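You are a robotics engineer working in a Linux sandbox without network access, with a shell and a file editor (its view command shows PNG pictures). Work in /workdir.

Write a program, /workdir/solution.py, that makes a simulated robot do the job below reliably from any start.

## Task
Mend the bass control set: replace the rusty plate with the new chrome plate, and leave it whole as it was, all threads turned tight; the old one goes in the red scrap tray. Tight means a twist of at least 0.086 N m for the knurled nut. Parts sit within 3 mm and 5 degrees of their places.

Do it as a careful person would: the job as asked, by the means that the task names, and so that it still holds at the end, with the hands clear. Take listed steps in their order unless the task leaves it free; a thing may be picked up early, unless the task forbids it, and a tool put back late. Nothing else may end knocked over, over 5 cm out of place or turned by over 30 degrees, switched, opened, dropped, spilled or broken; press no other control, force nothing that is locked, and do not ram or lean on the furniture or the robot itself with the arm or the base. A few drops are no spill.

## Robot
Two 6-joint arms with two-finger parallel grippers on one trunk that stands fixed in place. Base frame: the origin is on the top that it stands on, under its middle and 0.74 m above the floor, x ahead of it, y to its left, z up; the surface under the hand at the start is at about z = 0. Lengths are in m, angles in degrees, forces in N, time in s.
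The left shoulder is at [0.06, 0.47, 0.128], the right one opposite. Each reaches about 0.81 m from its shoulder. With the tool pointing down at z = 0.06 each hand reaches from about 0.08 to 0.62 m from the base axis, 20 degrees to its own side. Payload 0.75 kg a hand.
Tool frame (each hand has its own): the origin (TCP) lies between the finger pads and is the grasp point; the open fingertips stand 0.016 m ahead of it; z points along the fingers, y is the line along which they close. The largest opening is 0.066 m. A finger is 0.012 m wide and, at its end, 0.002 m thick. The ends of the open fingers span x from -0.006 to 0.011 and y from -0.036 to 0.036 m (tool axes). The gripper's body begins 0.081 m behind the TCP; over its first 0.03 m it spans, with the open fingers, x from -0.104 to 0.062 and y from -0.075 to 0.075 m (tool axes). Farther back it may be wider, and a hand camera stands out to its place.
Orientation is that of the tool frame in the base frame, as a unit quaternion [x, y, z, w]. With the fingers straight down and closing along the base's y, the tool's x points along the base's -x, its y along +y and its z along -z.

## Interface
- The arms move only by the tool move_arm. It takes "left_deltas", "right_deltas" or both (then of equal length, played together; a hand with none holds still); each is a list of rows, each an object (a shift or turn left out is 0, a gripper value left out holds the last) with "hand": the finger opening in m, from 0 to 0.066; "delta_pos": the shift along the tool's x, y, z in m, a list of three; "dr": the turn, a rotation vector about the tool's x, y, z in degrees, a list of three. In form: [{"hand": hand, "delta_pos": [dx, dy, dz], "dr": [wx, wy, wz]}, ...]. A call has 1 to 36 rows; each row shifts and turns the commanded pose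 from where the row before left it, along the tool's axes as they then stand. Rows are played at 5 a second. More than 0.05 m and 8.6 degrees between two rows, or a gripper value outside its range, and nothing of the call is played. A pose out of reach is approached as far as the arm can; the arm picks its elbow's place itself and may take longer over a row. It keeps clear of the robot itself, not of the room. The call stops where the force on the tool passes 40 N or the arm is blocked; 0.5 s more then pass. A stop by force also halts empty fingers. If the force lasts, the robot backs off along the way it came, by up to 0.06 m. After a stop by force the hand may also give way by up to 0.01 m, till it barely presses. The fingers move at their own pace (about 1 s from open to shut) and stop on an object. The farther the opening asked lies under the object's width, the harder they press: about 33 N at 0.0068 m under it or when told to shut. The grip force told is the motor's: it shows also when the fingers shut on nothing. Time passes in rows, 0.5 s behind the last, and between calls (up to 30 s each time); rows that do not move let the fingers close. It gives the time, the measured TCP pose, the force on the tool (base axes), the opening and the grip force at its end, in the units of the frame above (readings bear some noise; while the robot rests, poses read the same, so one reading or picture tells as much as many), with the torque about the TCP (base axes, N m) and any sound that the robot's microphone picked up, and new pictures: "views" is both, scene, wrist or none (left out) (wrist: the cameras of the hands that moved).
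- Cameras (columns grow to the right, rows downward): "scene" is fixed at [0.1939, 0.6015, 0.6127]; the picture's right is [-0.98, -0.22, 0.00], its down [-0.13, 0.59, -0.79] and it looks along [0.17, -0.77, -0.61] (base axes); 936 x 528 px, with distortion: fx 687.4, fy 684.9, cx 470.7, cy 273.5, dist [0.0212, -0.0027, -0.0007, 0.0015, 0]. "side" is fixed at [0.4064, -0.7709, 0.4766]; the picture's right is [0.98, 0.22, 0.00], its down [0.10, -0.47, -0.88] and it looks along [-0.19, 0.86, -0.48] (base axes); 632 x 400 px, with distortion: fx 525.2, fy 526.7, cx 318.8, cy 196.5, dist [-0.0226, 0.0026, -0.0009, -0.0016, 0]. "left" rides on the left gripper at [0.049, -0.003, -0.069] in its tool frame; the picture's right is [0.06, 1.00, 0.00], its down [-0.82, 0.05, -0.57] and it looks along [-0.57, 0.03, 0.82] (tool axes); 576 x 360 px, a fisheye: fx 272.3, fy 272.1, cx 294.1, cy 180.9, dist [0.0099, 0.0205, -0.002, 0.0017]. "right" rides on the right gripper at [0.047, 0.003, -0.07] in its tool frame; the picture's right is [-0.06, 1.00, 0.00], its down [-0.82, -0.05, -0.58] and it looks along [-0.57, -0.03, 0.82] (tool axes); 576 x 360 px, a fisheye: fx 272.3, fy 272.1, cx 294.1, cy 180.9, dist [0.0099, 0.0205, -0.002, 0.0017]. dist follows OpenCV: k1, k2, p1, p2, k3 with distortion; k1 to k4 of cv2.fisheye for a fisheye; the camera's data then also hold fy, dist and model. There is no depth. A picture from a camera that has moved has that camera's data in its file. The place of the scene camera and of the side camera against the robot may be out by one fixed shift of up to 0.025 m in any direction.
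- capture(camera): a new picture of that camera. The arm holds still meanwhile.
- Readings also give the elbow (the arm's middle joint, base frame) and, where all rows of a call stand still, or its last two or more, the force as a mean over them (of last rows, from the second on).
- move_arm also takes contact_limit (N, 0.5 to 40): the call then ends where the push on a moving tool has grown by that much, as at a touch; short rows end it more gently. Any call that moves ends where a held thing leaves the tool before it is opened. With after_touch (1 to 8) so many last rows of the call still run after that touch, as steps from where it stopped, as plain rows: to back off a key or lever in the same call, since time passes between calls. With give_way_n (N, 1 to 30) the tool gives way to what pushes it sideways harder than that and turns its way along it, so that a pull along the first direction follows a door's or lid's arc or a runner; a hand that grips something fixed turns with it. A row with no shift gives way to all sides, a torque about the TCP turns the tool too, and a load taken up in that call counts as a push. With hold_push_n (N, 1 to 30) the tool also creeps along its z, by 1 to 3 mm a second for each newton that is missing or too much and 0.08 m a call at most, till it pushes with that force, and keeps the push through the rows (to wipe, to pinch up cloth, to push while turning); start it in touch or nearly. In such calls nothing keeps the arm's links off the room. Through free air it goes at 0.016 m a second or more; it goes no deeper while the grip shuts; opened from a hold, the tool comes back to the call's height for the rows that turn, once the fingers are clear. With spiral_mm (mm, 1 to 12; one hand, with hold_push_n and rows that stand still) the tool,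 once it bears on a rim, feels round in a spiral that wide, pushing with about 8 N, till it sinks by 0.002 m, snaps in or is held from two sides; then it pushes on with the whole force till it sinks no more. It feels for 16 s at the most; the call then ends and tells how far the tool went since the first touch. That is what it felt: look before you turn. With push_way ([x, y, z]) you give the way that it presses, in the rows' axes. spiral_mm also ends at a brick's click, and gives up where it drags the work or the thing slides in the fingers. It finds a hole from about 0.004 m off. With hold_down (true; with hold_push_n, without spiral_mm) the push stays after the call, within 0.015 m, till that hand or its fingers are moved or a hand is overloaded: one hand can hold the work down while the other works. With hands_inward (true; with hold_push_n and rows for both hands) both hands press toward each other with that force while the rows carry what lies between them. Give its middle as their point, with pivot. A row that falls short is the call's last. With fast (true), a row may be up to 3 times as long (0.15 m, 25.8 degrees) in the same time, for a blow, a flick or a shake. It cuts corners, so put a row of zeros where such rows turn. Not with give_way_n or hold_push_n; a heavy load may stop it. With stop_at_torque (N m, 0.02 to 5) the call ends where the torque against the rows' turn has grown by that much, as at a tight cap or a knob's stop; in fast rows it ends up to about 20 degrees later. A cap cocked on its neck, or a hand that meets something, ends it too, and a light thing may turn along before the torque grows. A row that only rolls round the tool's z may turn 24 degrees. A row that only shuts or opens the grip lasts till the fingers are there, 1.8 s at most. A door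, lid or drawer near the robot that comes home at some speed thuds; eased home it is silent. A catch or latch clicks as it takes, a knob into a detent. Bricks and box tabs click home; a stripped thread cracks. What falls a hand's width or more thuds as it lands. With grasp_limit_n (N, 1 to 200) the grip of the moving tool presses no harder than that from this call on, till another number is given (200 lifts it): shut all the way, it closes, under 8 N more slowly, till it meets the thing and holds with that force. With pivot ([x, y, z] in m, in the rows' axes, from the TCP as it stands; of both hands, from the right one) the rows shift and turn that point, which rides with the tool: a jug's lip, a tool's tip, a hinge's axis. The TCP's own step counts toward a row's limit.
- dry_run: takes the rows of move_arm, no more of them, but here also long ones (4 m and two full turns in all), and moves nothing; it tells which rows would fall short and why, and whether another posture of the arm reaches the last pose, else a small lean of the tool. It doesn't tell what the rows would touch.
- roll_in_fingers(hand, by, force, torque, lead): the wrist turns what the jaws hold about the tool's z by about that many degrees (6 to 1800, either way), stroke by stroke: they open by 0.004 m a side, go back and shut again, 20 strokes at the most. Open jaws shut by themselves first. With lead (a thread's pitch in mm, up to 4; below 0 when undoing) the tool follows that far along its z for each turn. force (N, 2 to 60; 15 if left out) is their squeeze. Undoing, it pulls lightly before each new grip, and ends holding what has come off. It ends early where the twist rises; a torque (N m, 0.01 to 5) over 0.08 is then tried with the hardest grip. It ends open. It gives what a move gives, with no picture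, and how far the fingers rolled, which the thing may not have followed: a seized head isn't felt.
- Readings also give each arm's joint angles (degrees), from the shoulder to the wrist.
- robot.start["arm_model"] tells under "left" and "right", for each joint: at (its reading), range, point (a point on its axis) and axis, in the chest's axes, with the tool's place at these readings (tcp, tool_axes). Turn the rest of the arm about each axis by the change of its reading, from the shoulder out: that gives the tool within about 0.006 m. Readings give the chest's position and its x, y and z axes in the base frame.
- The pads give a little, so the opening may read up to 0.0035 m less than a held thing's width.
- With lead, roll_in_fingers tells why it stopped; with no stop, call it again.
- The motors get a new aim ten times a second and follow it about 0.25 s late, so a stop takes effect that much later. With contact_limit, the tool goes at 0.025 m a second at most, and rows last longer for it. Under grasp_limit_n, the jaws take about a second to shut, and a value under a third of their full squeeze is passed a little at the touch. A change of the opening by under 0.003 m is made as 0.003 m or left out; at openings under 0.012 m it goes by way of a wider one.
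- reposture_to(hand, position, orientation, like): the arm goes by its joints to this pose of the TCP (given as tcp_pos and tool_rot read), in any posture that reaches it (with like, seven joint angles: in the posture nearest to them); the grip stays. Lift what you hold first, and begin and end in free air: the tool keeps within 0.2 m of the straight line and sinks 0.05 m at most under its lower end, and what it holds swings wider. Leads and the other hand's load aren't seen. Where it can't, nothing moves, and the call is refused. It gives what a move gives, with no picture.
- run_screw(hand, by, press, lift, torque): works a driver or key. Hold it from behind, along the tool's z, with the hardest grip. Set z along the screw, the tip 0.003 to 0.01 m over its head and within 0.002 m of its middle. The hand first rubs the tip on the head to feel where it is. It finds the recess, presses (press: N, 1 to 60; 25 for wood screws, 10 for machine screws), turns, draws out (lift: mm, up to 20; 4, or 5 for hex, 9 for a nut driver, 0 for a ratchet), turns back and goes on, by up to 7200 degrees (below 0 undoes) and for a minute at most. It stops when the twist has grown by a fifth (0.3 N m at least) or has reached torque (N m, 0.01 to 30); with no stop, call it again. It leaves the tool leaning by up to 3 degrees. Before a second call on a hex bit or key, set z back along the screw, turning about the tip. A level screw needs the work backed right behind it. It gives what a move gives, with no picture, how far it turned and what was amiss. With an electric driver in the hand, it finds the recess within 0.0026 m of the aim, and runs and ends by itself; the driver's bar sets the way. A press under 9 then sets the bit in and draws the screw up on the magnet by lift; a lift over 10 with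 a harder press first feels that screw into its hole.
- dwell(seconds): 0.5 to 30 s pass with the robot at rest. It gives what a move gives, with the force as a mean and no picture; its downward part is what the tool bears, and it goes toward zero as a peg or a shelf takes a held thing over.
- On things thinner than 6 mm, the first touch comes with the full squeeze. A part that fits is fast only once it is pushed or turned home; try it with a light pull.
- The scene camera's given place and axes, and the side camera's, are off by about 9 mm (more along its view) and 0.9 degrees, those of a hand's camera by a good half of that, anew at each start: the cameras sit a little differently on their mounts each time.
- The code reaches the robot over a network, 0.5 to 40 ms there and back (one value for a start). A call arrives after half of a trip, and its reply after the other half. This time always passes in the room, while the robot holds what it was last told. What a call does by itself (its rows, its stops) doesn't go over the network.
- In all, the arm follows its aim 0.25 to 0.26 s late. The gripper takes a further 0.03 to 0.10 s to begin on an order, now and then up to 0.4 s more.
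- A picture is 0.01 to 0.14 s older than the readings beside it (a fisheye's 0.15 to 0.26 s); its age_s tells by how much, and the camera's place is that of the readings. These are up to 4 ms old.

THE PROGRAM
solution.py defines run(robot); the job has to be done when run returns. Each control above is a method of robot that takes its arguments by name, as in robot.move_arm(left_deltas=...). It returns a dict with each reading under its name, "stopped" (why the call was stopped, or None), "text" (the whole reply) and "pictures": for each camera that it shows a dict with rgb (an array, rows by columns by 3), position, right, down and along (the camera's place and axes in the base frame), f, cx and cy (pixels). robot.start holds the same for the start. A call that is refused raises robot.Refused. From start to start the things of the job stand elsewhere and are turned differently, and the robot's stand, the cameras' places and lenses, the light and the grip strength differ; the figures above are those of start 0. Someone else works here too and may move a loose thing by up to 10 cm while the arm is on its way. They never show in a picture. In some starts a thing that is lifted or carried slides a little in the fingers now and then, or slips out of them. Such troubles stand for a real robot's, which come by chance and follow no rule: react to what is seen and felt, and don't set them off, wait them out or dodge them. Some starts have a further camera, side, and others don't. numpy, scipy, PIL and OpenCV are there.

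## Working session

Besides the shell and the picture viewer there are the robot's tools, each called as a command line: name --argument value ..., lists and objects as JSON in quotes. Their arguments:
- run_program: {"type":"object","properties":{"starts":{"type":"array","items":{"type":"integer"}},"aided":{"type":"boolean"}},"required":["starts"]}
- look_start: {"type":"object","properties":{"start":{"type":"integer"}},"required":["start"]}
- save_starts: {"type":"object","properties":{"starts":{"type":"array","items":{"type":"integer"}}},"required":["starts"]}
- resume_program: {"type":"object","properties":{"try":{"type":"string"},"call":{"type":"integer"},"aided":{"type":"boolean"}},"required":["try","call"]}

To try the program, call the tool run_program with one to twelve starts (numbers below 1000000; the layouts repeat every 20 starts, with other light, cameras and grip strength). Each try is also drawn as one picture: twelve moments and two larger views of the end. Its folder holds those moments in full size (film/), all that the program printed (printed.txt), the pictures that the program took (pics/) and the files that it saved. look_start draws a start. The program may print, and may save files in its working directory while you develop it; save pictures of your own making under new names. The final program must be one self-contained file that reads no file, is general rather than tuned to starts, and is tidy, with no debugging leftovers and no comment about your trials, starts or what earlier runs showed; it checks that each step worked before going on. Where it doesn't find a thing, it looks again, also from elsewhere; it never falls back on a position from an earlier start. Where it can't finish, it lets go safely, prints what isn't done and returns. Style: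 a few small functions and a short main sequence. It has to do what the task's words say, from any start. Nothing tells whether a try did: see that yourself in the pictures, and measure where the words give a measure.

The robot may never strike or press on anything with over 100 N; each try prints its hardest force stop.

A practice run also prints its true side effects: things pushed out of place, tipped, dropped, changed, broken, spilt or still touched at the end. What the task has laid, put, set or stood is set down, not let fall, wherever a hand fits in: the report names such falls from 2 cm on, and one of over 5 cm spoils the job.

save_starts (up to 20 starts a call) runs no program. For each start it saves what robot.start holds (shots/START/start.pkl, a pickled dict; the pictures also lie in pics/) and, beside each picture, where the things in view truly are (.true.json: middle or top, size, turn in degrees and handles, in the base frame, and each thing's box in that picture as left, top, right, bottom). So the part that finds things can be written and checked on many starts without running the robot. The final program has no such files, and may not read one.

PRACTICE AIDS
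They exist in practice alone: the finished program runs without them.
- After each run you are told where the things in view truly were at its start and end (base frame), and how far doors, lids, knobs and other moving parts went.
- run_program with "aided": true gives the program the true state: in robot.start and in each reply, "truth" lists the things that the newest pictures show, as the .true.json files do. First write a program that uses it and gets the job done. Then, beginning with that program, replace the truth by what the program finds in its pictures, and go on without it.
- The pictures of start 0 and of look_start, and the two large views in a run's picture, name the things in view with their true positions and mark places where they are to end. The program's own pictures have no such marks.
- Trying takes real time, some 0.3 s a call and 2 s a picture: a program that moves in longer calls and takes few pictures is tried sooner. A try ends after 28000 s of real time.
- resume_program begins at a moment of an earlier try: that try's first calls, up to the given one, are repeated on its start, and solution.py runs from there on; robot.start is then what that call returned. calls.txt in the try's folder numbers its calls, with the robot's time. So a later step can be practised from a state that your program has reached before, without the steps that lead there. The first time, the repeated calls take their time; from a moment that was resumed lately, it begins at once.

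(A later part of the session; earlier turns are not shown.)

```bash
cd /workdir && cat src/a_geom.py src/b_arm.py
```

```text
"""Mend the bass control set: swap its rusty plate for the chrome one.

Every fine move is guided by a hand camera. The camera is first placed against the fingers that it
sees; the wooden base of the set, which is screwed to the table, then tells where the hand truly is.
"""
from collections import namedtuple
from contextlib import suppress

import cv2
import numpy as np
from scipy.ndimage import gaussian_filter, gaussian_filter1d, map_coordinates
from scipy.spatial.transform import Rotation

MM = 0.001
UP = np.array([0.0, 0.0, 1.0])
DOWN = np.diag([-1.0, 1.0, -1.0])
TIP = 0.016               # from the TCP to the fingertips
GRIP_X = 0.003            # where along the tool's x a part is held

# Sizes of the set. Heights are above the table; the base's frame has y along the row of pots.
BASE_HALF = np.array([0.032, 0.0953])
BASE_TOP = 0.0178
SCREWS = np.array([[x, y, 0.021] for x in (-0.0222, 0.0222) for y in (-0.0855, 0.0855)])
POT_PITCH = 0.052
PLATE_HALF = np.array([0.016, 0.080])
PLATE_TOP = 0.036
THREAD_TOP = 0.041        # of a nut's foot, where its thread takes
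THREAD_TURN = 2250        # degrees from there to the plate
SHAFT_TOP = 0.056
KNOB_FOOT = 0.044
KNOB_TOP = 0.062
REST_TOP = 0.018          # of the blocks that the new plate lies on

# Edges of the finger on the +y side, from its inner face: outer ridge, tip, far side of the pad.
FINGER = MM * np.array([[[4.9, 1.97, 16], [12.56, 18.48, -22]],
                        [[4.9, 0, 16], [-4.9, 0, 16]],
                        [[-4.9, -0.05, 16], [-28.95, 6.71, -50]]])
PAD_X = 0.0037
BURNT = 250               # a colour value from here on may be cut off


class Trouble(Exception):
    """A step did not work."""


# ---------------------------------------------------------------- geometry

def turn(vector):
    """Rotation matrix of a rotation vector in degrees."""
    return Rotation.from_rotvec(np.asarray(vector, float), degrees=True).as_matrix()


def turn_vector(matrix):
    return Rotation.from_matrix(matrix).as_rotvec(degrees=True)


def yawed(angle):
    return turn(angle * UP)


def wrapped(angle):
    return (angle + 180) % 360 - 180


def norm(vectors):
    return np.linalg.norm(vectors, axis=-1)


def grid(*ranges):
    return np.stack(np.meshgrid(*ranges), -1).reshape(-1, len(ranges))


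class Frame:
    """A place and three axes."""

    def __init__(self, position, axes):
        self.position, self.axes = np.array(position, float), np.array(axes, float)

    @property
    def yaw(self):
        """How far its y is turned from the y of the outer frame, seen from above."""
        return np.degrees(np.arctan2(-self.axes[0, 1], self.axes[1, 1]))

    def outer(self, points):
        return np.asarray(points) @ self.axes.T + self.position

    def inner(self, points):
        return (np.asarray(points) - self.position) @ self.axes

    def __matmul__(self, other):
        return Frame(self.outer(other.position), self.axes @ other.axes)

    def inverse(self):
        return Frame(-self.position @ self.axes, self.axes.T)

    def nudged(self, change):
        """Shifted by change[:3] and turned about its own origin by change[3:], in the outer axes."""
        return Frame(self.position + change[:3], turn(change[3:]) @ self.axes)

    def beyond(self, other):
        """The change that nudges another frame to this one."""
        return np.r_[self.position - other.position, turn_vector(self.axes @ other.axes.T)]


def raised(frame, height):
    return Frame(frame.position + height * UP, frame.axes)


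def spun(frame, angle):
    """The frame turned about its own z."""
    return Frame(frame.position, frame.axes @ yawed(angle))


def levelled(frame, z):
    """The frame set flat at height z."""
    return Frame(np.r_[frame.position[:2], z], yawed(frame.yaw))


def outline(points, along, out):
    """Edge samples, each with a neighbour along the edge and one on its brighter side."""
    points = np.asarray(points, float)
    return np.stack([points, points + 1e-5 * np.asarray(along), points + 1e-5 * np.asarray(out)])


def line(start, end, out, count, span=(0.04, 0.96)):
    start, end = np.asarray(start, float), np.asarray(end, float)
    return outline(start + np.linspace(*span, count)[:, None] * (end - start), end - start, out)


def arc(centre, radius, count, middle=0.0, width=360.0, out=1):
    angles = np.radians(middle + width * ((np.arange(count) + 0.5) / count - 0.5))
    spokes = np.c_[np.cos(angles), np.sin(angles), np.zeros(count)]
    return outline(np.asarray(centre) + radius * spokes, np.cross(UP, spokes), out * spokes)


def joined(outlines):
    return np.concatenate(outlines, axis=1)


# ---------------------------------------------------------------- pictures

def sample(image, pixels):
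    return map_coordinates(image, [pixels[..., 1], pixels[..., 0]], order=1, mode="nearest")


def disc(width):
    return cv2.getStructuringElement(cv2.MORPH_ELLIPSE, (width, width))


def table_tint(rgb):
    """The table's colour against its green, from the bright pixels in a picture's middle that are not burnt out."""
    middle = rgb[:, rgb.shape[1] // 4:-rgb.shape[1] // 4]
    sound = middle[(middle[..., 1] > 0.7 * np.percentile(rgb[..., 1], 90)) & (middle.max(axis=2) < BURNT)]
    return np.median(sound / sound[:, 1:2], axis=0)


def balanced(rgb, tint):
    """A picture's colours divided by those of the table.

    What is burnt out gets the table's colour, or that of metal if it outshines the table round about.
    """
    red, green, blue = np.moveaxis(rgb, 2, 0)
    bright = np.float32(green > 0.7 * np.percentile(green, 90))
    shine = np.clip(blue * cv2.blur(bright, (91, 91)) / (1.05 * cv2.blur(bright * blue, (91, 91)) + 1e-3), 1, 2)
    green = np.maximum(green, (green > BURNT) * blue / shine / tint[2])
    red = np.maximum(red, (red > BURNT) * green * tint[0])
    blue = np.maximum(blue, (blue > BURNT) * np.minimum(shine, 1.17) * red / tint[0] * tint[2])
    return np.dstack([red, green, blue]) / (tint * np.median(green[bright > 0]))


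class Picture:
    """A hand camera's picture, its colours divided by those of the table, and sorted into layers.

    tool is where the hand was, mount the camera's frame in it, held the half size of what it carried.
    """

    def __init__(self, shot, tool, mount, opening, held, tint=None):
        self.tool, self.mount, self.opening, self.held = tool, mount, opening, held
        self.focal = np.array([shot["f"], shot["fy"]])
        self.centre = np.array([shot["cx"], shot["cy"]])
        self.series = np.r_[shot["dist"][::-1], 1.0]
        self.tint = table_tint(np.float32(shot["rgb"])) if tint is None else tint
        rgb = balanced(np.float32(shot["rgb"]), self.tint)
        self.size = np.array(rgb.shape[1::-1])
        self.grey = gaussian_filter(rgb[..., 1:].mean(axis=2), 0.4)
        sharp = gaussian_filter(rgb, (0.6, 0.6, 0)) + 0.03
        self.light = np.log(sharp[..., 0] + 0.05)
        self.blue = np.clip(np.log(sharp[..., 2] / sharp[..., 0]) / 0.16, -1.5, 1.2)
        self.metal = np.clip(2.5 * self.blue - 0.5, 0, 1)
        self.chrome = self.metal * (self.grey > 0.7 * cv2.morphologyEx(self.grey, cv2.MORPH_CLOSE, disc(25)))
        bluer = np.float32(self.blue + 0.5 - cv2.medianBlur(np.uint8(100 * np.clip(self.blue + 0.5, 0, 2)), 91) / 100)
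        peak = np.maximum(cv2.dilate(cv2.blur(bluer, (2, 2)), np.ones((15, 15))), 0.5)
        self.ring = np.clip(3 * bluer / peak - 0.65, 0, 1)
        red, green, blue = np.moveaxis(gaussian_filter(rgb, (1, 1, 0)) + 0.01, 2, 0)
        self.red = np.float32((red > 1.85 * green) & (blue > 0.88 * green) & (red > 0.2))
        self.wood = np.float32((red > 1.14 * green) & (red > 1.2 * blue) & (red > 0.14)) * (1 - self.red)
        matt = cv2.morphologyEx(green, cv2.MORPH_OPEN, disc(13))
        self.rust = gaussian_filter(self.wood, 0.8)
        self.black = np.float32((matt < 0.4) & (red < 1.14 * green))
        self.table = np.float32((green > 0.35) & (abs(gaussian_filter(self.blue, 1.5) + 0.2) < 0.45))

    def project(self, points):
        """Pixels of points given in the camera's frame."""
        radius = np.hypot(points[..., 0], points[..., 1]) + 1e-12
        angle = np.arctan2(radius, points[..., 2])
        scale = angle * np.polyval(self.series, angle ** 2) / radius
        return points[..., :2] * scale[..., None] * self.focal + self.centre

    def shows(self, pixels, margin=4):
        inside = ((pixels > margin) & (pixels < self.size - 1 - margin)).all(axis=-1)
        return inside & (norm(pixels - self.centre) < 1.07 * self.focal[0] - margin)

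    def clear(self, points):
        """Which points, given in the tool's frame, neither the fingers nor their load hide."""
        eye = self.mount.position
        x, y, _ = np.moveaxis(eye + (points - eye) * (TIP - eye[2]) / np.maximum(points[..., 2:] - eye[2], 1e-3), -1, 0)
        outward = abs(y) - self.opening / 2
        behind_finger = (outward > -0.0015) & (x < np.maximum(0.011 - 0.2 * outward, -0.002))
        behind_load = (x < GRIP_X + 1.3 * self.held[1]) & (abs(y) < 1.15 * self.held[0])
        return ~behind_finger & ~behind_load


def edge_normals(pixels):
    along, out = pixels[1] - pixels[0], pixels[2] - pixels[0]
    normals = np.c_[-along[:, 1], along[:, 0]] / (norm(along)[:, None] + 1e-30)
    return normals * np.sign((normals * out).sum(axis=1))[:, None]


def find_edges(image, pixels, normals, reach):
    """The steepest rise within reach along each normal: its pixel and its height."""
    steps = np.arange(-reach - 2, reach + 2.01, 0.25)
    profile = sample(image, pixels[:, None] + steps[:, None] * normals[:, None])
    rise = 8 * gaussian_filter1d(profile, 2.5, axis=1, order=1, mode="nearest")
    best = 8 + rise[:, 8:-8].argmax(axis=1)
    before, peak, after = (rise[np.arange(len(best)), best + k] for k in (-1, 0, 1))
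    fine = np.clip(0.5 * (before - after) / (before - 2 * peak + after - 1e-9), -1, 1)
    is_peak = (peak >= before) & (peak >= after)
    return pixels + (steps[best] + 0.25 * fine)[:, None] * normals, peak * is_peak


def fit_edges(draw, detect, start, spread, reaches):
    """Fit a model's numbers so that its outline lies on the edges of a picture.

    draw(numbers) gives the outline's pixels, detect(pixels, normals, reach) the edges found there and
    which of them count; spread is how far from zero each number is expected to lie.
    Returns the numbers and which samples ended on an edge.
    """
    numbers, spread = np.array(start, float), np.asarray(spread, float)
    for reach in reaches:
        pixels = draw(numbers)
        normals = edge_normals(pixels)
        found, good = detect(pixels[0], normals, reach)
        slopes = np.stack([((draw(numbers + step)[0] - pixels[0]) * normals).sum(axis=1)
                           for step in np.diag(1e-3 * spread)], axis=1) / 1e-3
        misses = ((found - pixels[0]) * normals).sum(axis=1)
        change = np.zeros(len(numbers))
        for scale in reach * np.array([1.0, 0.6, 0.4, 0.25, 0.25, 0.25]):
            weights = good / (1 + ((misses - slopes @ change) / scale) ** 2) ** 2 / max(0.25 * reach, 0.6) ** 2
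            change = np.linalg.solve(slopes.T @ (weights[:, None] * slopes) + np.eye(len(numbers)),
                                     slopes.T @ (weights * misses) - numbers / spread)
        numbers = numbers + change * spread
    return numbers, good & (abs(misses - slopes @ change) < 0.8)


def finger_outline(opening):
    one = joined([line(*FINGER[0], (1, 1, 1), 14, (0.06, 0.8)), line(*FINGER[1], (0, -1, 0.3), 6, (0.2, 0.8)),
                  line(*FINGER[2], (-0.3, -1, 0), 18, (0.04, 0.8))]) + [PAD_X, opening / 2, 0]
    return joined([one, one * [1, -1, 1]])


def fit_mount(mount, pictures):
    """The camera's frame in the tool's, from pictures of the fingers; and the share of edges met."""
    edges = [finger_outline(picture.opening) for picture in pictures]
    shifts = grid(*3 * [np.arange(-18, 18.1, 1.5) * MM])
    scores = 0
    for picture, edge in zip(pictures, edges):
        edge = edge[:, edge[0, :, 2] > 0]
        dark = gaussian_filter((picture.grey < 0.4).astype(float), 2.5)
        normals = edge_normals(picture.project(mount.inner(edge)))
        pixels = picture.project(mount.inner(edge[0] - shifts[:, None]))
        scores = scores + (sample(dark, pixels - 4 * normals) - sample(dark, pixels + 4 * normals)).mean(axis=1)

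    def draw(change):
        return joined([picture.project(mount.nudged(change).inner(edge)) for picture, edge in zip(pictures, edges)])

    def detect(pixels, normals, reach):
        parts = zip(pictures, np.split(pixels, len(pictures)), np.split(normals, len(pictures)))
        found, rise = map(np.concatenate, zip(*(find_edges(picture.grey, p, n, reach) for picture, p, n in parts)))
        return found, (rise > 0.1) & pictures[0].shows(found)

    change, met = fit_edges(draw, detect, np.r_[shifts[scores.argmax()], 0, 0, 0], 3 * [0.008] + 3 * [0.45],
                            (16, 10, 6, 3, 2, 2))
    return mount.nudged(change), met.mean()


def base_outline(eye):
    """What a camera at eye, in the base's frame, sees of its edges and screws; and which are screws."""
    (x, y), rims = BASE_HALF, []
    for side in (-1, 1):
        z = 0 if side * eye[0] > x else BASE_TOP
        long_edge = line([side * x, -y, z], [side * x, y, z], (side, 0, 0), 48)
        along = long_edge[0, :, 1]
        beside_label = (abs((along / POT_PITCH + 0.5) % 1 - 0.5) > 0.36) | (abs(along) > 0.072)
        rims.append(long_edge[:, beside_label | (side > 0)])
        z = 0 if side * eye[1] > y else BASE_TOP
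        rims.append(line([-x, side * y, z], [x, side * y, z], (0, side, 0), 16, (0.07, 0.93)))
    rims = joined(rims)
    edges = joined([rims] + [arc(screw, 0.0035, 12, out=-1) for screw in SCREWS])
    sight = eye - edges[0]
    hidden = np.zeros(edges.shape[1], bool)
    for z in np.linspace(PLATE_TOP - 0.002, KNOB_TOP, 6):
        at = edges[0] + sight * ((z - edges[0, :, 2]) / sight[:, 2])[:, None]
        if z < PLATE_TOP:
            nearest, radius = np.clip(at[:, 1], -0.064, 0.064), PLATE_HALF[0]
        else:
            nearest, radius = POT_PITCH * np.clip(np.round(at[:, 1] / POT_PITCH), -1, 1), 0.010
        hidden |= np.hypot(at[:, 0], at[:, 1] - nearest) < radius + 0.0015
    return edges[:, ~hidden], (np.arange(len(hidden)) >= rims.shape[1])[~hidden]


def fit_base(picture, base, shift, tilt):
    """Correct a picture's tool frame, which is good to about shift (m) and tilt (degrees).

    Returns the frame and how many samples met the long edges, the ends and the screws.
    """
    tool, mount = base.inverse() @ picture.tool, picture.mount
    camera = tool @ mount
    edges, screw = base_outline(camera.position)
    wide = 3 * shift + 3 * np.radians(tilt) * tool.position[2]
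    start = np.zeros(6)
    if wide > 0.004:
        steps = np.linspace(-wide, wide, 25)
        shifts = grid(steps, steps, np.linspace(-2 * shift, 2 * shift, 7))
        rims = edges[:, ~screw]
        normals = edge_normals(picture.project(camera.inner(rims)))
        pixels = picture.project(camera.inner(rims[0] - shifts[:, None]))
        wood = gaussian_filter(picture.wood, 1.2)
        scores = sample(wood, pixels - 3 * normals) * np.clip(sample(picture.grey, pixels + 3 * normals), 0, 0.7)
        start[:3] = shifts[(scores * (1 - sample(wood, pixels + 3 * normals))).sum(axis=1).argmax()]

    def detect(pixels, normals, reach):
        found, rise = find_edges(picture.grey, pixels, normals, reach)
        on_wood = sample(picture.wood, found - 2.5 * normals) > 0.5
        seen = picture.shows(found) & picture.clear(tool.nudged(change).inner(edges[0]))
        return found, (rise > 0.07) & on_wood & seen & ((reach < 5) | ~screw)

    change = start
    for reaches in ((8, 6, 4), (4, 3, 2, 2)):
        edges, screw = base_outline((tool.nudged(change) @ mount).position)
        change, met = fit_edges(lambda c: picture.project((tool.nudged(c) @ mount).inner(edges)), detect, change,
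                                3 * [shift] + 3 * [tilt], reaches)
    end = abs(edges[0, :, 1]) > BASE_HALF[1] - 1e-4
    return base @ tool.nudged(change), np.array([(met & ~screw & ~end).sum(), (met & end).sum(), (met & screw).sum()])


# ---------------------------------------------------------------- arms

WRIST = 0.2               # from the TCP back to the wrist joint
REACH = 0.592             # from the shoulder to the wrist, with the elbow still bent
CRUISE = 0.102            # TCP height at which a carried part clears the set
JOINT_STIFFNESS = 245.0   # N m / rad


def over(frame):
    return raised(frame, max(CRUISE - frame.position[2], 0))


def rolled(tool, angle):
    """A tool frame turned about the axis of the held part; clockwise from above is positive."""
    pivot = Frame([GRIP_X, 0, 0], np.eye(3))
    return spun(tool @ pivot, angle) @ pivot.inverse()


def rows_along(path, stride, swing=8):
    rows = []
    for start, end in zip(path, path[1:]):
        spin = turn_vector(start.axes.T @ end.axes)
        count = int(max(norm(end.position - start.position) / stride, norm(spin) / swing)) + 1
        shift = start.inner(end.position) / count
        rows += [{"delta_pos": (shift @ turn(spin * k / count)).tolist(), "dr": (spin / count).tolist()}
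                 for k in range(count)]
    return rows


class Arm:
    """One arm: what it was told (aim), what its motors read (read) and where it truly is (tool)."""

    def __init__(self, robot, side):
        self.robot, self.side = robot, side
        self.sign = 1 if side == "left" else -1
        self.shoulder = np.array([0.06, 0.47 * self.sign, 0.128])
        self.note(robot.start)
        self.aim = self.read
        self.sag = np.zeros(6)                        # from the aim to the reading, at rest
        self.error = np.zeros(6)                      # from the reading to the true frame ...
        self.twist = Frame(np.zeros(3), np.eye(3))    # ... and the last joint's own part of that
        self.drag = 4.0                               # the force that friction shows on the way down
        self.held = self.load = None                  # the part that it carries, and its frame in the tool's
        self.tint, self.views = None, []
        shot = robot.start["pictures"][side]
        axes = Rotation.from_matrix(np.c_[shot["right"], shot["down"], shot["along"]]).as_matrix()
        self.mount = self.read.inverse() @ Frame(shot["position"], axes)

    def note(self, reply):
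        self.reply = reply
        self.read = Frame(self["tcp_pos"], Rotation.from_quat(self["tool_rot"]).as_matrix())

    def __getitem__(self, reading):
        return self.reply[f"{self.side}_{reading}"]

    def heard(self, sound):
        return sound in self.reply["text"]

    @property
    def tool(self):
        return self.true(self.read)

    def true(self, read):
        return read.nudged(self.error) @ self.twist

    def aim_for(self, goal):
        return (goal @ self.twist.inverse()).nudged(-self.error).nudged(-self.sag)

    def correct(self, tool):
        """Learn that the hand is truly at this frame."""
        tilt = Rotation.align_vectors(tool.axes[:, 2], self.read.axes[:, 2])[0]
        self.error = np.r_[tool.position - self.read.position, tilt.as_rotvec(degrees=True)]
        self.twist = self.read.nudged(self.error).inverse() @ tool

    def grip_at(self, thing):
        """The hand's frame that has its load at that frame."""
        return thing @ self.load.inverse()

    def stretch(self, goal):
        """How far the wrist would be from the shoulder."""
        return norm(goal.outer([0, 0, -WRIST]) - self.shoulder)

    def within_reach(self, goal):
        """The goal, drawn toward the shoulder as far as it has to be."""
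        inward = (self.shoulder - goal.position) * [1, 1, 0]
        while self.stretch(goal) > REACH:
            goal = Frame(goal.position + 0.02 * inward, goal.axes)
        return goal

    def bearing(self, frame):
        outward = frame.outer([0, 0, -WRIST]) - self.shoulder
        return np.degrees(np.arctan2(outward[1], outward[0]))

    def wrist_turn(self, frame):
        """The angle that the last joint takes for a frame that points about downward."""
        return wrapped(frame.yaw - self.bearing(frame))

    def route(self, goal):
        """The aims that lead to a true frame, turning the hand the way round that the wrist allows."""
        end = self.aim_for(goal)
        swing = self.wrist_turn(end) + self.bearing(end) - self.wrist_turn(self.aim) - self.bearing(self.aim)
        midway = Frame((self.aim.position + end.position) / 2, yawed(swing / 2) @ self.aim.axes)
        return [self.aim, midway, end] if abs(swing) > 60 else [self.aim, end]

    def reaches(self, goal, margin=0.0):
        """Whether the hand can come down on a frame from above, with that margin toward the trunk."""
        if self.stretch(over(goal)) > REACH or abs(self.wrist_turn(goal)) > 150:
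            return False
        goal = Frame(goal.position - margin * goal.position * [1, 1, 0] / norm(goal.position[:2]), goal.axes)
        rows = rows_along(self.route(over(goal)) + [self.aim_for(goal)], stride=1, swing=180)
        verdict = self.robot.dry_run(**{self.side + "_deltas": rows})["text"]
        return "short" not in verdict

    def play(self, rows, aim, **options):
        """Play rows that end at aim. Tells whether they were all played."""
        for first in range(0, len(rows), 36):
            self.note(self.robot.move_arm(**{self.side + "_deltas": rows[first:first + 36]}, **options))
            whole = not self.reply["stopped"] and "short" not in self.reply["text"]
            if not whole:
                break
        self.aim = aim if whole else self.read.nudged(-self.sag)
        if self.held and ("left the tool" in self.reply["text"] or self["gripper_width"] < self.held.kind.half[0]):
            part, self.held = self.held, None
            part.fell_at(self.tool @ self.load)
            raise Trouble(f"the {part.kind.name} slipped out of the fingers")
        return whole

    def steer(self, aim, stride=0.015):
        """Lead the aim along a straight line to a new one."""
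        return self.play(rows_along([self.aim, aim], stride), aim)

    def shift(self, vector):
        return self.steer(self.aim.nudged(np.r_[vector, 0, 0, 0]))

    def move(self, goal):
        path = self.route(goal)
        return self.play(rows_along(path, stride=0.03), path[-1])

    def rise(self):
        if self.tool.position[2] < CRUISE - 0.005:
            self.shift((CRUISE + 0.012 - self.tool.position[2]) * UP)

    def travel(self, goal):
        """Go over everything to the point above a goal, arriving from above."""
        self.rise()
        if not self.move(raised(over(goal), 0.012)) and not self.reply["stopped"]:
            self.move(raised(over(goal), 0.012))
        self.steer(raised(self.aim, -0.012), stride=0.004)
        self.learn_sag(0.3)

    def learn_sag(self, rate):
        self.sag += rate * (self.read.beyond(self.aim) - self.sag)

    def fingers(self, opening):
        self.held = None
        self.play([{"hand": opening}, {}, {}], self.aim)

    def grasp(self, kind):
        """Shut the fingers. Tells whether they closed on something as wide as that kind."""
        self.fingers(0)
        return self.grips(kind)

    def grips(self, kind):
        return -0.0045 < self["gripper_width"] - 2 * kind.half[0] < 0.002

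    def let_go(self, opening):
        self.relax()
        self.fingers(opening)
        self.glide(raised(self.tool, 0.02))
        self.rise()

    def roll(self, angle):
        count = int(abs(angle) / 23) + 1
        return self.play([{"dr": [0, 0, angle / count]}] * count, rolled(self.aim, angle), pivot=[GRIP_X, 0, 0])

    def relax(self):
        """Take the strain out of shoulder and elbow, so that the hand neither presses nor drifts."""
        for _ in range(2):
            self.note(self.robot.dwell(seconds=0.6))
            wrist = self.read.outer([0, 0, -WRIST])
            axis = np.cross(UP, wrist - self.shoulder)
            change = np.zeros(6)
            for joint in (self.shoulder, self["elbow"]):
                spin = axis * (axis @ np.cross(wrist - joint, self["mean force"])) / (axis @ axis) / JOINT_STIFFNESS
                change += np.r_[np.cross(spin, self.read.position - joint), np.degrees(spin)]
            self.steer(self.aim.nudged(change))

    def glide(self, goal, push=6.0, step=0.0025):
        """Go straight up or down to a true frame in short steps, steering sideways by the readings.

        The joints keep sliding one way, so their friction does not upset the steering. On the way up
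        it steers only lightly, as a shaft may still guide the hand.
        Tells whether the goal's height was reached before the hand pushed or pulled that hard.
        """
        way = np.sign(goal.position[2] - self.tool.position[2])
        limit, steered = self.drag + push, np.zeros(2)
        for _ in range(80):
            miss = goal.beyond(self.tool)
            if way * miss[2] < 0.0009:
                return True
            rise = way * np.clip(abs(miss[2]), 0.001, step * (2 if abs(miss[2]) > 0.02 else 1))
            sideways = np.clip(0.6 * miss[:2] - 0.5 * steered * (way > 0), -abs(rise), abs(rise))
            steered += sideways
            change = np.r_[sideways, rise, 0, 0, np.clip(0.5 * miss[5], -0.6, 0.6) * (way < 0)]
            if not self.steer(self.aim.nudged(change)) or -way * self["wrist_force"][2] > limit:
                break
            if way < 0 and miss[2] < -0.01:
                self.drag += 0.15 * np.clip(self["wrist_force"][2] - self.drag, -1, 1)
                self.learn_sag(0.15)
        return False

    def descend(self, goal, within):
        """Glide down to a true frame, and again from higher up while the hand ends too far beside it."""
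        for _ in range(4):
            if self.tool.position[2] < goal.position[2] + 0.01:
                self.shift((goal.position[2] + 0.026 - self.tool.position[2]) * UP)
            if not self.glide(goal):
                return False
            if norm(goal.beyond(self.tool)[:2]) < within:
                break
        return True

    def touch(self, goal, push=3.5):
        """Come down on something that is expected at a true frame. Returns how much higher it was met."""
        if self.tool.position[2] < goal.position[2] + 0.006 or self.glide(raised(goal, 0.005)):
            self.glide(raised(goal, -0.007), push, step=0.0015)
        return self.tool.position[2] - goal.position[2]

    def skim(self, goal, clearance):
        """Feel for the surface that the fingertips meet at goal, learn its height, and rest just clear of it."""
        above = self.touch(goal)
        if above < 0.009:
            self.error[2] -= above
        reached = above < 0.004 and self.descend(raised(goal, clearance), within=0.0011)
        self.relax()
        return reached

    def press(self, height, push):
        """Go down unsteered, so that a taper can centre the hand: to a height, a push or a snap."""
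        for _ in range(40):
            self.shift(-0.0012 * UP)
            if self.tool.position[2] < height or self["wrist_force"][2] > self.drag + push or self.heard("snap"):
                return

    def wipe(self, vector):
        """Slide along whatever the fingertips touch, pressing lightly on it."""
        self.play(rows_along([self.aim, self.aim.nudged(np.r_[vector, 0, 0, 0])], 0.002), self.aim, hold_push_n=4)
        self.aim = self.read.nudged(-self.sag)

    def align(self, goal):
        """One correction of the hand's turn and of its place in plan."""
        change = goal.beyond(self.tool)
        change[2] = -0.003
        self.steer(self.aim.nudged(change))

    def picture(self):
        self.note(self.robot.dwell(seconds=0.5))
        shot = self.robot.capture(camera=self.side)["pictures"][self.side]
        held = self.held.kind.half if self.held else (0, 0)
        return Picture(shot, self.tool, self.mount, self["gripper_width"], held, self.tint)

    def retire(self):
        """Go to the arm's own side, out of the other's way."""
        self.travel(Frame([0.25, 0.38 * self.sign, 0.2], DOWN))

    def calibrate(self):
        """Place the camera against the fingers, with the bare table behind them."""
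        for x, y, pitch in ((0.25, 0.25, 20), (0.22, 0.38, 25), (0.3, 0.15, 30)):
            self.move(Frame([x, y * self.sign, 0.22], turn([0, pitch, 0]) @ DOWN))
            pictures = []
            for opening in (0.025, 0.066):
                self.fingers(opening)
                pictures.append(self.picture())
            mount, met = fit_mount(self.mount, pictures)
            if met > 0.65:
                self.mount, self.tint = mount, pictures[-1].tint
                return
        raise Trouble(f"the {self.side} camera does not show the fingers")

    def look_around(self, eye):
        """Pictures of the table with the camera at one place high above it, each with the hand's reading."""
        views = []
        self.travel(self.within_reach(Frame(eye - 0.08 * UP, DOWN)))
        for pitch in (-24, -6, 12, 30):
            axes = turn([0, pitch, 0]) @ DOWN
            self.move(self.within_reach(Frame(eye - axes @ self.mount.position, axes)))
            views.append((self.picture(), self.read))
        self.move(self.within_reach(Frame(eye - 0.08 * UP, DOWN)))
        return views
```

```bash
cd /workdir && cat src/a_things.py src/c_bench.py
```

```text
# ---------------------------------------------------------------- loose things

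# How a thing looks from above: the picture layer that it shows in, the height of that face, its half size, the
# radius of its corners, the width of the border that differs from it, the least score of a true match, its holes
# along y and the levels that it may lie at.
Kind = namedtuple("Kind", "name layer height half corner border least holes levels", defaults=(0.42, (), (0,)))
BASE = Kind("control set", "wood", 0.015, BASE_HALF, 0.003, 0.015)
TRAY = Kind("scrap tray", "red", 0.024, (0.0425, 0.105), 0.012, 0.015)
RUSTY = Kind("rusty plate", "wood", 0.002, PLATE_HALF, 0.016, 0.008, least=0.62, levels=(0, 0.009, 0.018))
CHROME = Kind("chrome plate", "chrome", 0.002, PLATE_HALF, 0.016, 0.012, least=0.5,
              holes=(-POT_PITCH, 0, POT_PITCH), levels=(REST_TOP, 0.009, 0))
NUT = Kind("nut", "ring", 0.006, (0.0083, 0.0083), 0.0083, 0.004, least=0.33, holes=(0,))
KNOB = Kind("knob", "black", 0.010, (0.010, 0.010), 0.010, 0.007, least=0.48)


def plan_view(pictures, layer, points):
    """Per point: 1 where the last picture that sees it shows the layer, -1 where not, 0 if none sees it."""
    field = 0
    for picture in pictures:
        local = picture.tool.inner(points)
        pixels = picture.project(picture.mount.inner(local))
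        seen = picture.shows(pixels) & picture.clear(local)
        field = np.where(seen, 2 * sample(getattr(picture, layer), pixels) - 1, field)
    return np.float32(field)


def outside(kind, points):
    """How far points in a thing's own frame lie outside its outline, seen from above."""
    beyond = abs(points[..., :2]) - kind.half + kind.corner
    return norm(np.maximum(beyond, 0)) + np.minimum(beyond.max(axis=-1), 0) - kind.corner


def matches(pictures, kind, level, near, radius, avoid):
    """For each turn of a thing that lies at that level: its frame where it fits the pictures best, and a score."""
    cell, face = 0.0008 if kind.half[1] < 0.02 else 0.002, level + kind.height
    reach = int((norm(kind.half) + kind.border) / cell) + 1
    steps = cell * np.arange(-reach - int(radius / cell), reach + int(radius / cell) + 1)
    points = grid(steps + near.position[0], steps + near.position[1], [face]).reshape(len(steps), -1, 3)
    field = plan_view(pictures, kind.layer, points)
    seen, least_seen = np.float32(field != 0), 0.3 if np.any(pictures[0].held) else 0.7
    pale, around = np.float32(plan_view(pictures, "metal", points) > 0), 2 * (int(0.1 / cell),)
    on_leaflet = cv2.blur(pale, around) > 0.55 * cv2.blur(seen, around)
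    allowed = np.uint8((norm(points[..., :2] - near.position[:2]) <= radius) & ~on_leaflet)
    for eye in ((picture.tool @ picture.mount).position for picture in pictures):
        for point in avoid:
            behind = eye + (point - eye) * (eye[2] - face) / (eye[2] - point[2])
            cv2.circle(allowed, np.int32((behind - points[0, 0])[:2] / cell).tolist(), int(0.014 / cell), 0, -1)
    steps = cell * np.arange(-reach, reach + 1)
    for yaw in near.yaw + (np.arange(-90, 90, 3) if kind.half[0] != kind.half[1] else np.zeros(1)):
        local = grid(steps, steps, [0]).reshape(len(steps), -1, 3) @ yawed(yaw)
        distance = outside(kind, local)
        to_hole = np.min([norm(local - [0, y, 0]) for y in kind.holes] + [np.ones_like(distance)], axis=0)
        zones = [(1, (distance < 0) & (to_hole > 0.0052)), (-1, (distance > cell) & (distance < kind.border)),
                 (-1, to_hole < 0.004)]
        shares = [(sign, zone / zone.sum()) for sign, zone in zones if zone.any()]
        means = [sign * cv2.filter2D(field, -1, share) / np.maximum(cv2.filter2D(seen, -1, share), least_seen)
                 for sign, share in shares]
        scores = np.where(allowed, (np.min(means, axis=0) + np.mean(means[:2], axis=0)) / 2, -1)
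        yield Frame(points.reshape(-1, 3)[scores.argmax()] - kind.height * UP, yawed(yaw)), scores.max()


def find(pictures, kind, near, radius, avoid=()):
    """The best match of a kind within radius of a frame: the frame of its foot, and a score up to 1.

    What shows in line with one of the points to avoid does not count.
    """
    return max((match for level in kind.levels for match in matches(pictures, kind, level, near, radius, avoid)),
               key=lambda match: match[1])


def knob_outline(eye):
    """The foot of a knob on the side of a camera at eye, and the rim of its dome on the other."""
    bearing = np.degrees(np.arctan2(eye[1], eye[0]))
    return joined([arc([0, 0, 0], 0.0098, 14, bearing, 100), arc([0, 0, 0.0135], 0.0098, 22, bearing + 180, 160)])


def nut_outline():
    return joined([arc([0, 0, 0.006], 0.0083, 24, out=-1), arc([0, 0, 0.006], 0.005, 24)])


def plate_outline(holes=(-1, 0, 1)):
    x, y = PLATE_HALF[0], PLATE_HALF[1] - PLATE_HALF[0]
    sides = [line([side * x, -y, 0.002], [side * x, y, 0.002], (-side, 0, 0), 24) for side in (-1, 1)]
    ends = [arc([0, side * y, 0.002], x, 10, 90 * side, 180, -1) for side in (-1, 1)]
    return joined(sides + ends + [arc([0, k * POT_PITCH, 0.002], 0.0048, 16) for k in holes])


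def fit_outline(picture, layer, camera, thing, edges, spread, reaches=(8, 5, 3, 2, 2)):
    """Correct a thing's frame by its outline. Returns it and the share of the visible samples met."""
    def draw(change):
        pixels = picture.project(camera.inner(thing.nudged(change[:6]).outer(edges)))
        return pixels + change[6] * edge_normals(pixels)

    def detect(pixels, normals, reach):
        found, rise = find_edges(layer, pixels, normals, reach)
        return found, (rise > 0.18) & picture.shows(found)

    change, met = fit_edges(draw, detect, np.zeros(7), np.r_[spread, 0.5], reaches)
    return thing.nudged(change[:6]), met.sum() / max(picture.shows(draw(change)[0]).sum(), 1)


# ---------------------------------------------------------------- finding the way on the bench

SMALL_OPENING = 0.034


class Part:
    """A part of the job: its seat on the set, and where it was last known to lie when off it."""

    def __init__(self, kind, seat, place=None):
        self.kind, self.seat, self.place = kind, seat, place
        self.over_seat = False                        # whether it may have fallen back on its shaft
        self.wound, self.twists = THREAD_TURN, []     # of a nut: degrees on its thread, and torques felt

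    def fell_at(self, frame):
        self.place = levelled(frame, 0)
        self.over_seat = norm((frame.position - self.seat.position)[:2]) < 0.02


class Bench:
    """Both arms, the frames of the set's base and of the tray, and the parts."""

    def __init__(self, robot):
        self.arms = [Arm(robot, "left"), Arm(robot, "right")]
        self.arm, self.base, self.tray = self.arms[1], None, None
        self.knobs, self.nuts, self.rusty, self.chrome = [], [], None, None

    def use(self, arm):
        """Make an arm the one at work, once the other is out of its way."""
        if self.arm is not arm:
            self.arm.retire()
        self.arm = arm
        return arm

    def nearest_arm(self, place):
        return min(self.arms, key=lambda arm: norm(place.position - arm.shoulder))

    def taken(self, but):
        """Where the knobs and nuts are, but for one."""
        return [part.place or part.seat for part in self.knobs + self.nuts if part is not but]

    def lookalikes(self, part):
        """Points where there is something else that may look like a knob or nut."""
        along = grid([0], np.linspace(*POT_PITCH * np.array([-1.5, 1.5]), 13), [0])
        return [*(place.outer(part.kind.height * UP) for place in self.taken(but=part)), *self.base.outer(SCREWS),
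                *self.base.outer(along + PLATE_TOP * UP), *(self.chrome.place or self.chrome.seat).outer(along)]


def small_load(depth=0.0, lean=0):
    """A knob's or nut's frame in the tool's, its foot that far below the fingertips of a hand that leans."""
    axes = (turn([0, lean, 0]) @ DOWN).T
    return Frame([GRIP_X, 0, TIP] - (depth + FINGER[1, 0, 0] * abs(axes[0, 2])) * axes[:, 2], axes)


def upright_grip(thing):
    return thing @ small_load().inverse()


def plate_load(lean):
    """A plate's frame in the tool's, held across its middle by a hand that leans along it."""
    axes = (yawed(90) @ turn([0, lean, 0]) @ DOWN).T
    return Frame([GRIP_X, 0, TIP - 0.008] - axes @ (0.001 * UP), axes)


def sight(arm, base, lost=False):
    """Learn from a picture of the set where the hand truly is. Returns the picture."""
    picture = arm.picture()
    for wide in (True,) if lost else (False, True):
        if wide:
            picture.tool = base @ find([picture], BASE, base, 0.08)[0].inverse() @ picture.tool
            picture.tool = fit_base(picture, base, 0.008, 4)[0]
        tool, (long_edges, ends, screws) = fit_base(picture, base, 0.004, 1.5)
        if long_edges + screws / 2 >= 14 and ends + screws >= 10:
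            arm.correct(tool)
            picture.tool = tool
            return picture
    raise Trouble("the set does not show where it should")


def lookout(arm, base, aside=0.0):
    """Where the hand's camera has the whole set before it."""
    return arm.within_reach(Frame(base.outer([-0.01, aside * arm.sign, 0.14]), base.axes @ DOWN))


def measure_base(arm, base):
    """The base's frame, from two sightings between which the hand goes a known way."""
    seen, read = [], []
    for aside in (0.1, 0.0):
        arm.travel(lookout(arm, base, aside))
        sight(arm, base, lost=True)
        seen.append(arm.tool)
        read.append(arm.read.position)
    ways = np.array([read[1] - read[0], seen[1].position - seen[0].position])
    angles = np.degrees(np.arctan2(ways[:, 1], ways[:, 0]))
    axes = yawed(wrapped(angles[0] - angles[1]))
    change = Frame((read[1] - axes @ seen[1].position) * [1, 1, 0], axes)
    arm.correct(change @ seen[1])
    return change @ base


def best_match(bench, kind, near):
    """A large thing's frame from either arm's first look around, or else from a new search."""
    thing, score = max((find(arm.views, kind, near, 0.4) for arm in bench.arms), key=lambda match: match[1])
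    return thing if score > kind.least else search(bench.arm, kind, near)


def survey(bench):
    """Find the set, the tray and the new plate, and tie both hands to the set."""
    views = {}
    for arm in bench.arms:
        arm.calibrate()
        arm.retire()
    for arm in bench.arms:
        views[arm] = bench.use(arm).look_around(np.array([0.25, 0.12 * arm.sign, 0.33]))
        arm.views = [picture for picture, _ in views[arm]]
    base = best_match(bench, BASE, Frame([0.3, 0, 0], np.eye(3)))
    first = bench.use(bench.nearest_arm(base))
    base = bench.base = measure_base(first, base)
    for arm in sorted(bench.arms, key=lambda arm: arm is not first):
        if arm is not first:
            bench.use(arm).travel(lookout(arm, base))
            sight(arm, base, lost=True)
        for picture, read in views[arm]:
            picture.tool = arm.true(read)
    pots = [Frame(base.outer([0, k * POT_PITCH, 0]), base.axes) for k in (-1, 0, 1)]
    bench.knobs = [Part(KNOB, raised(pot, KNOB_FOOT)) for pot in pots]
    bench.nuts = [Part(NUT, raised(pot, PLATE_TOP)) for pot in pots]
    bench.rusty = Part(RUSTY, raised(base, PLATE_TOP - 0.002))
    bench.chrome = Part(CHROME, bench.rusty.seat, best_match(bench, CHROME, base))
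    bench.tray = best_match(bench, TRAY, base)


def search(arm, kind, near, avoid=()):
    """Look for a thing that is not where it was: from above that place, then from all round it."""
    for x, y, radius in ((0, 0, 0.14), (-0.06, 0.1, 0.3), (-0.06, -0.1, 0.3), (0, 0.2 * arm.sign, 0.45)):
        eye = np.r_[np.clip(near.position[0] + x, 0.2, 0.3), near.position[1] + y, 0.27]
        thing, score = find([picture for picture, _ in arm.look_around(eye)], kind, near, radius, avoid)
        if score > kind.least:
            return thing
    raise Trouble(f"the {kind.name} was not found")


def hover(arm, kind, thing, grip, avoid=()):
    """Bring the hand over a loose thing, wherever it is by now; grip(thing) is the hand's frame at it."""
    known, searched = thing, False
    for _ in range(7):
        arm.travel(grip(thing))
        seen, score = find([arm.picture()], kind, thing, 0.03, avoid)
        if score < kind.least:
            avoid = [*avoid, thing.outer(kind.height * UP)] if searched else avoid
            seen, searched = search(arm, kind, known, avoid), True
        elif norm((seen.position - thing.position)[:2]) < 0.008 and abs(wrapped(seen.yaw - thing.yaw)) < 7:
            return seen
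        thing = seen
    raise Trouble(f"the hand did not get over the {kind.name}")


def facing(arm, goal, yaw):
    """How far the last joint has to roll a hand at goal to give it that yaw."""
    return arm.wrist_turn(goal) - wrapped(yaw - arm.bearing(goal))


def approach(bench, goal):
    """Bring the hand truly over a goal on the set, which it sights while facing it. Returns the picture."""
    arm = bench.arm
    swing = facing(arm, goal, bench.base.yaw)
    for _ in range(3):
        arm.travel(raised(over(rolled(goal, swing)), PLATE_HALF[1] * norm(goal.axes[:2, 2])))
        before = arm.tool
        picture = sight(arm, bench.base)
        change = arm.tool.beyond(before)
        if norm(change[:3]) < 0.003 and norm(change[3:]) < 1.5:
            break
    if abs(swing) > 10:
        arm.roll(-swing)
    arm.align(goal)
    return picture


def free_spots(bench, part):
    """Places on the bare table which the arm at work reaches.

    First come those near a part's seat that the arm which is to fit it reaches with ease.
    """
    arm, base = bench.arm, bench.base
    steps = np.arange(-0.3, 0.3, 0.004)
    points = base.outer(grid(steps, steps, [0])).reshape(len(steps), -1, 3)
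    bare = cv2.medianBlur(np.uint8(plan_view(arm.views, "table", points) > 0), 3)
    room = 0.004 * cv2.distanceTransform(bare, cv2.DIST_L2, 5)
    spots = points[(room > 0.04) & (points[..., 0] < base.position[0])]
    for place in bench.taken(but=part):
        spots = spots[norm(spots[:, :2] - place.position[:2]) > 0.044]
    strain = norm(spots + (CRUISE + WRIST) * UP - bench.nearest_arm(part.seat).shoulder) - (REACH - 0.015)
    spots = spots[np.argsort(norm(spots - part.seat.position) + 20 * np.maximum(strain, 0))]
    while len(spots):
        spot = Frame(spots[0], base.axes)
        goals = arm.grip_at(spot), upright_grip(spot)
        if all(arm.reaches(goal, margin=0.018) for goal in goals):
            yield spot
        spots = spots[norm(spots - spot.position) > 0.015]
```

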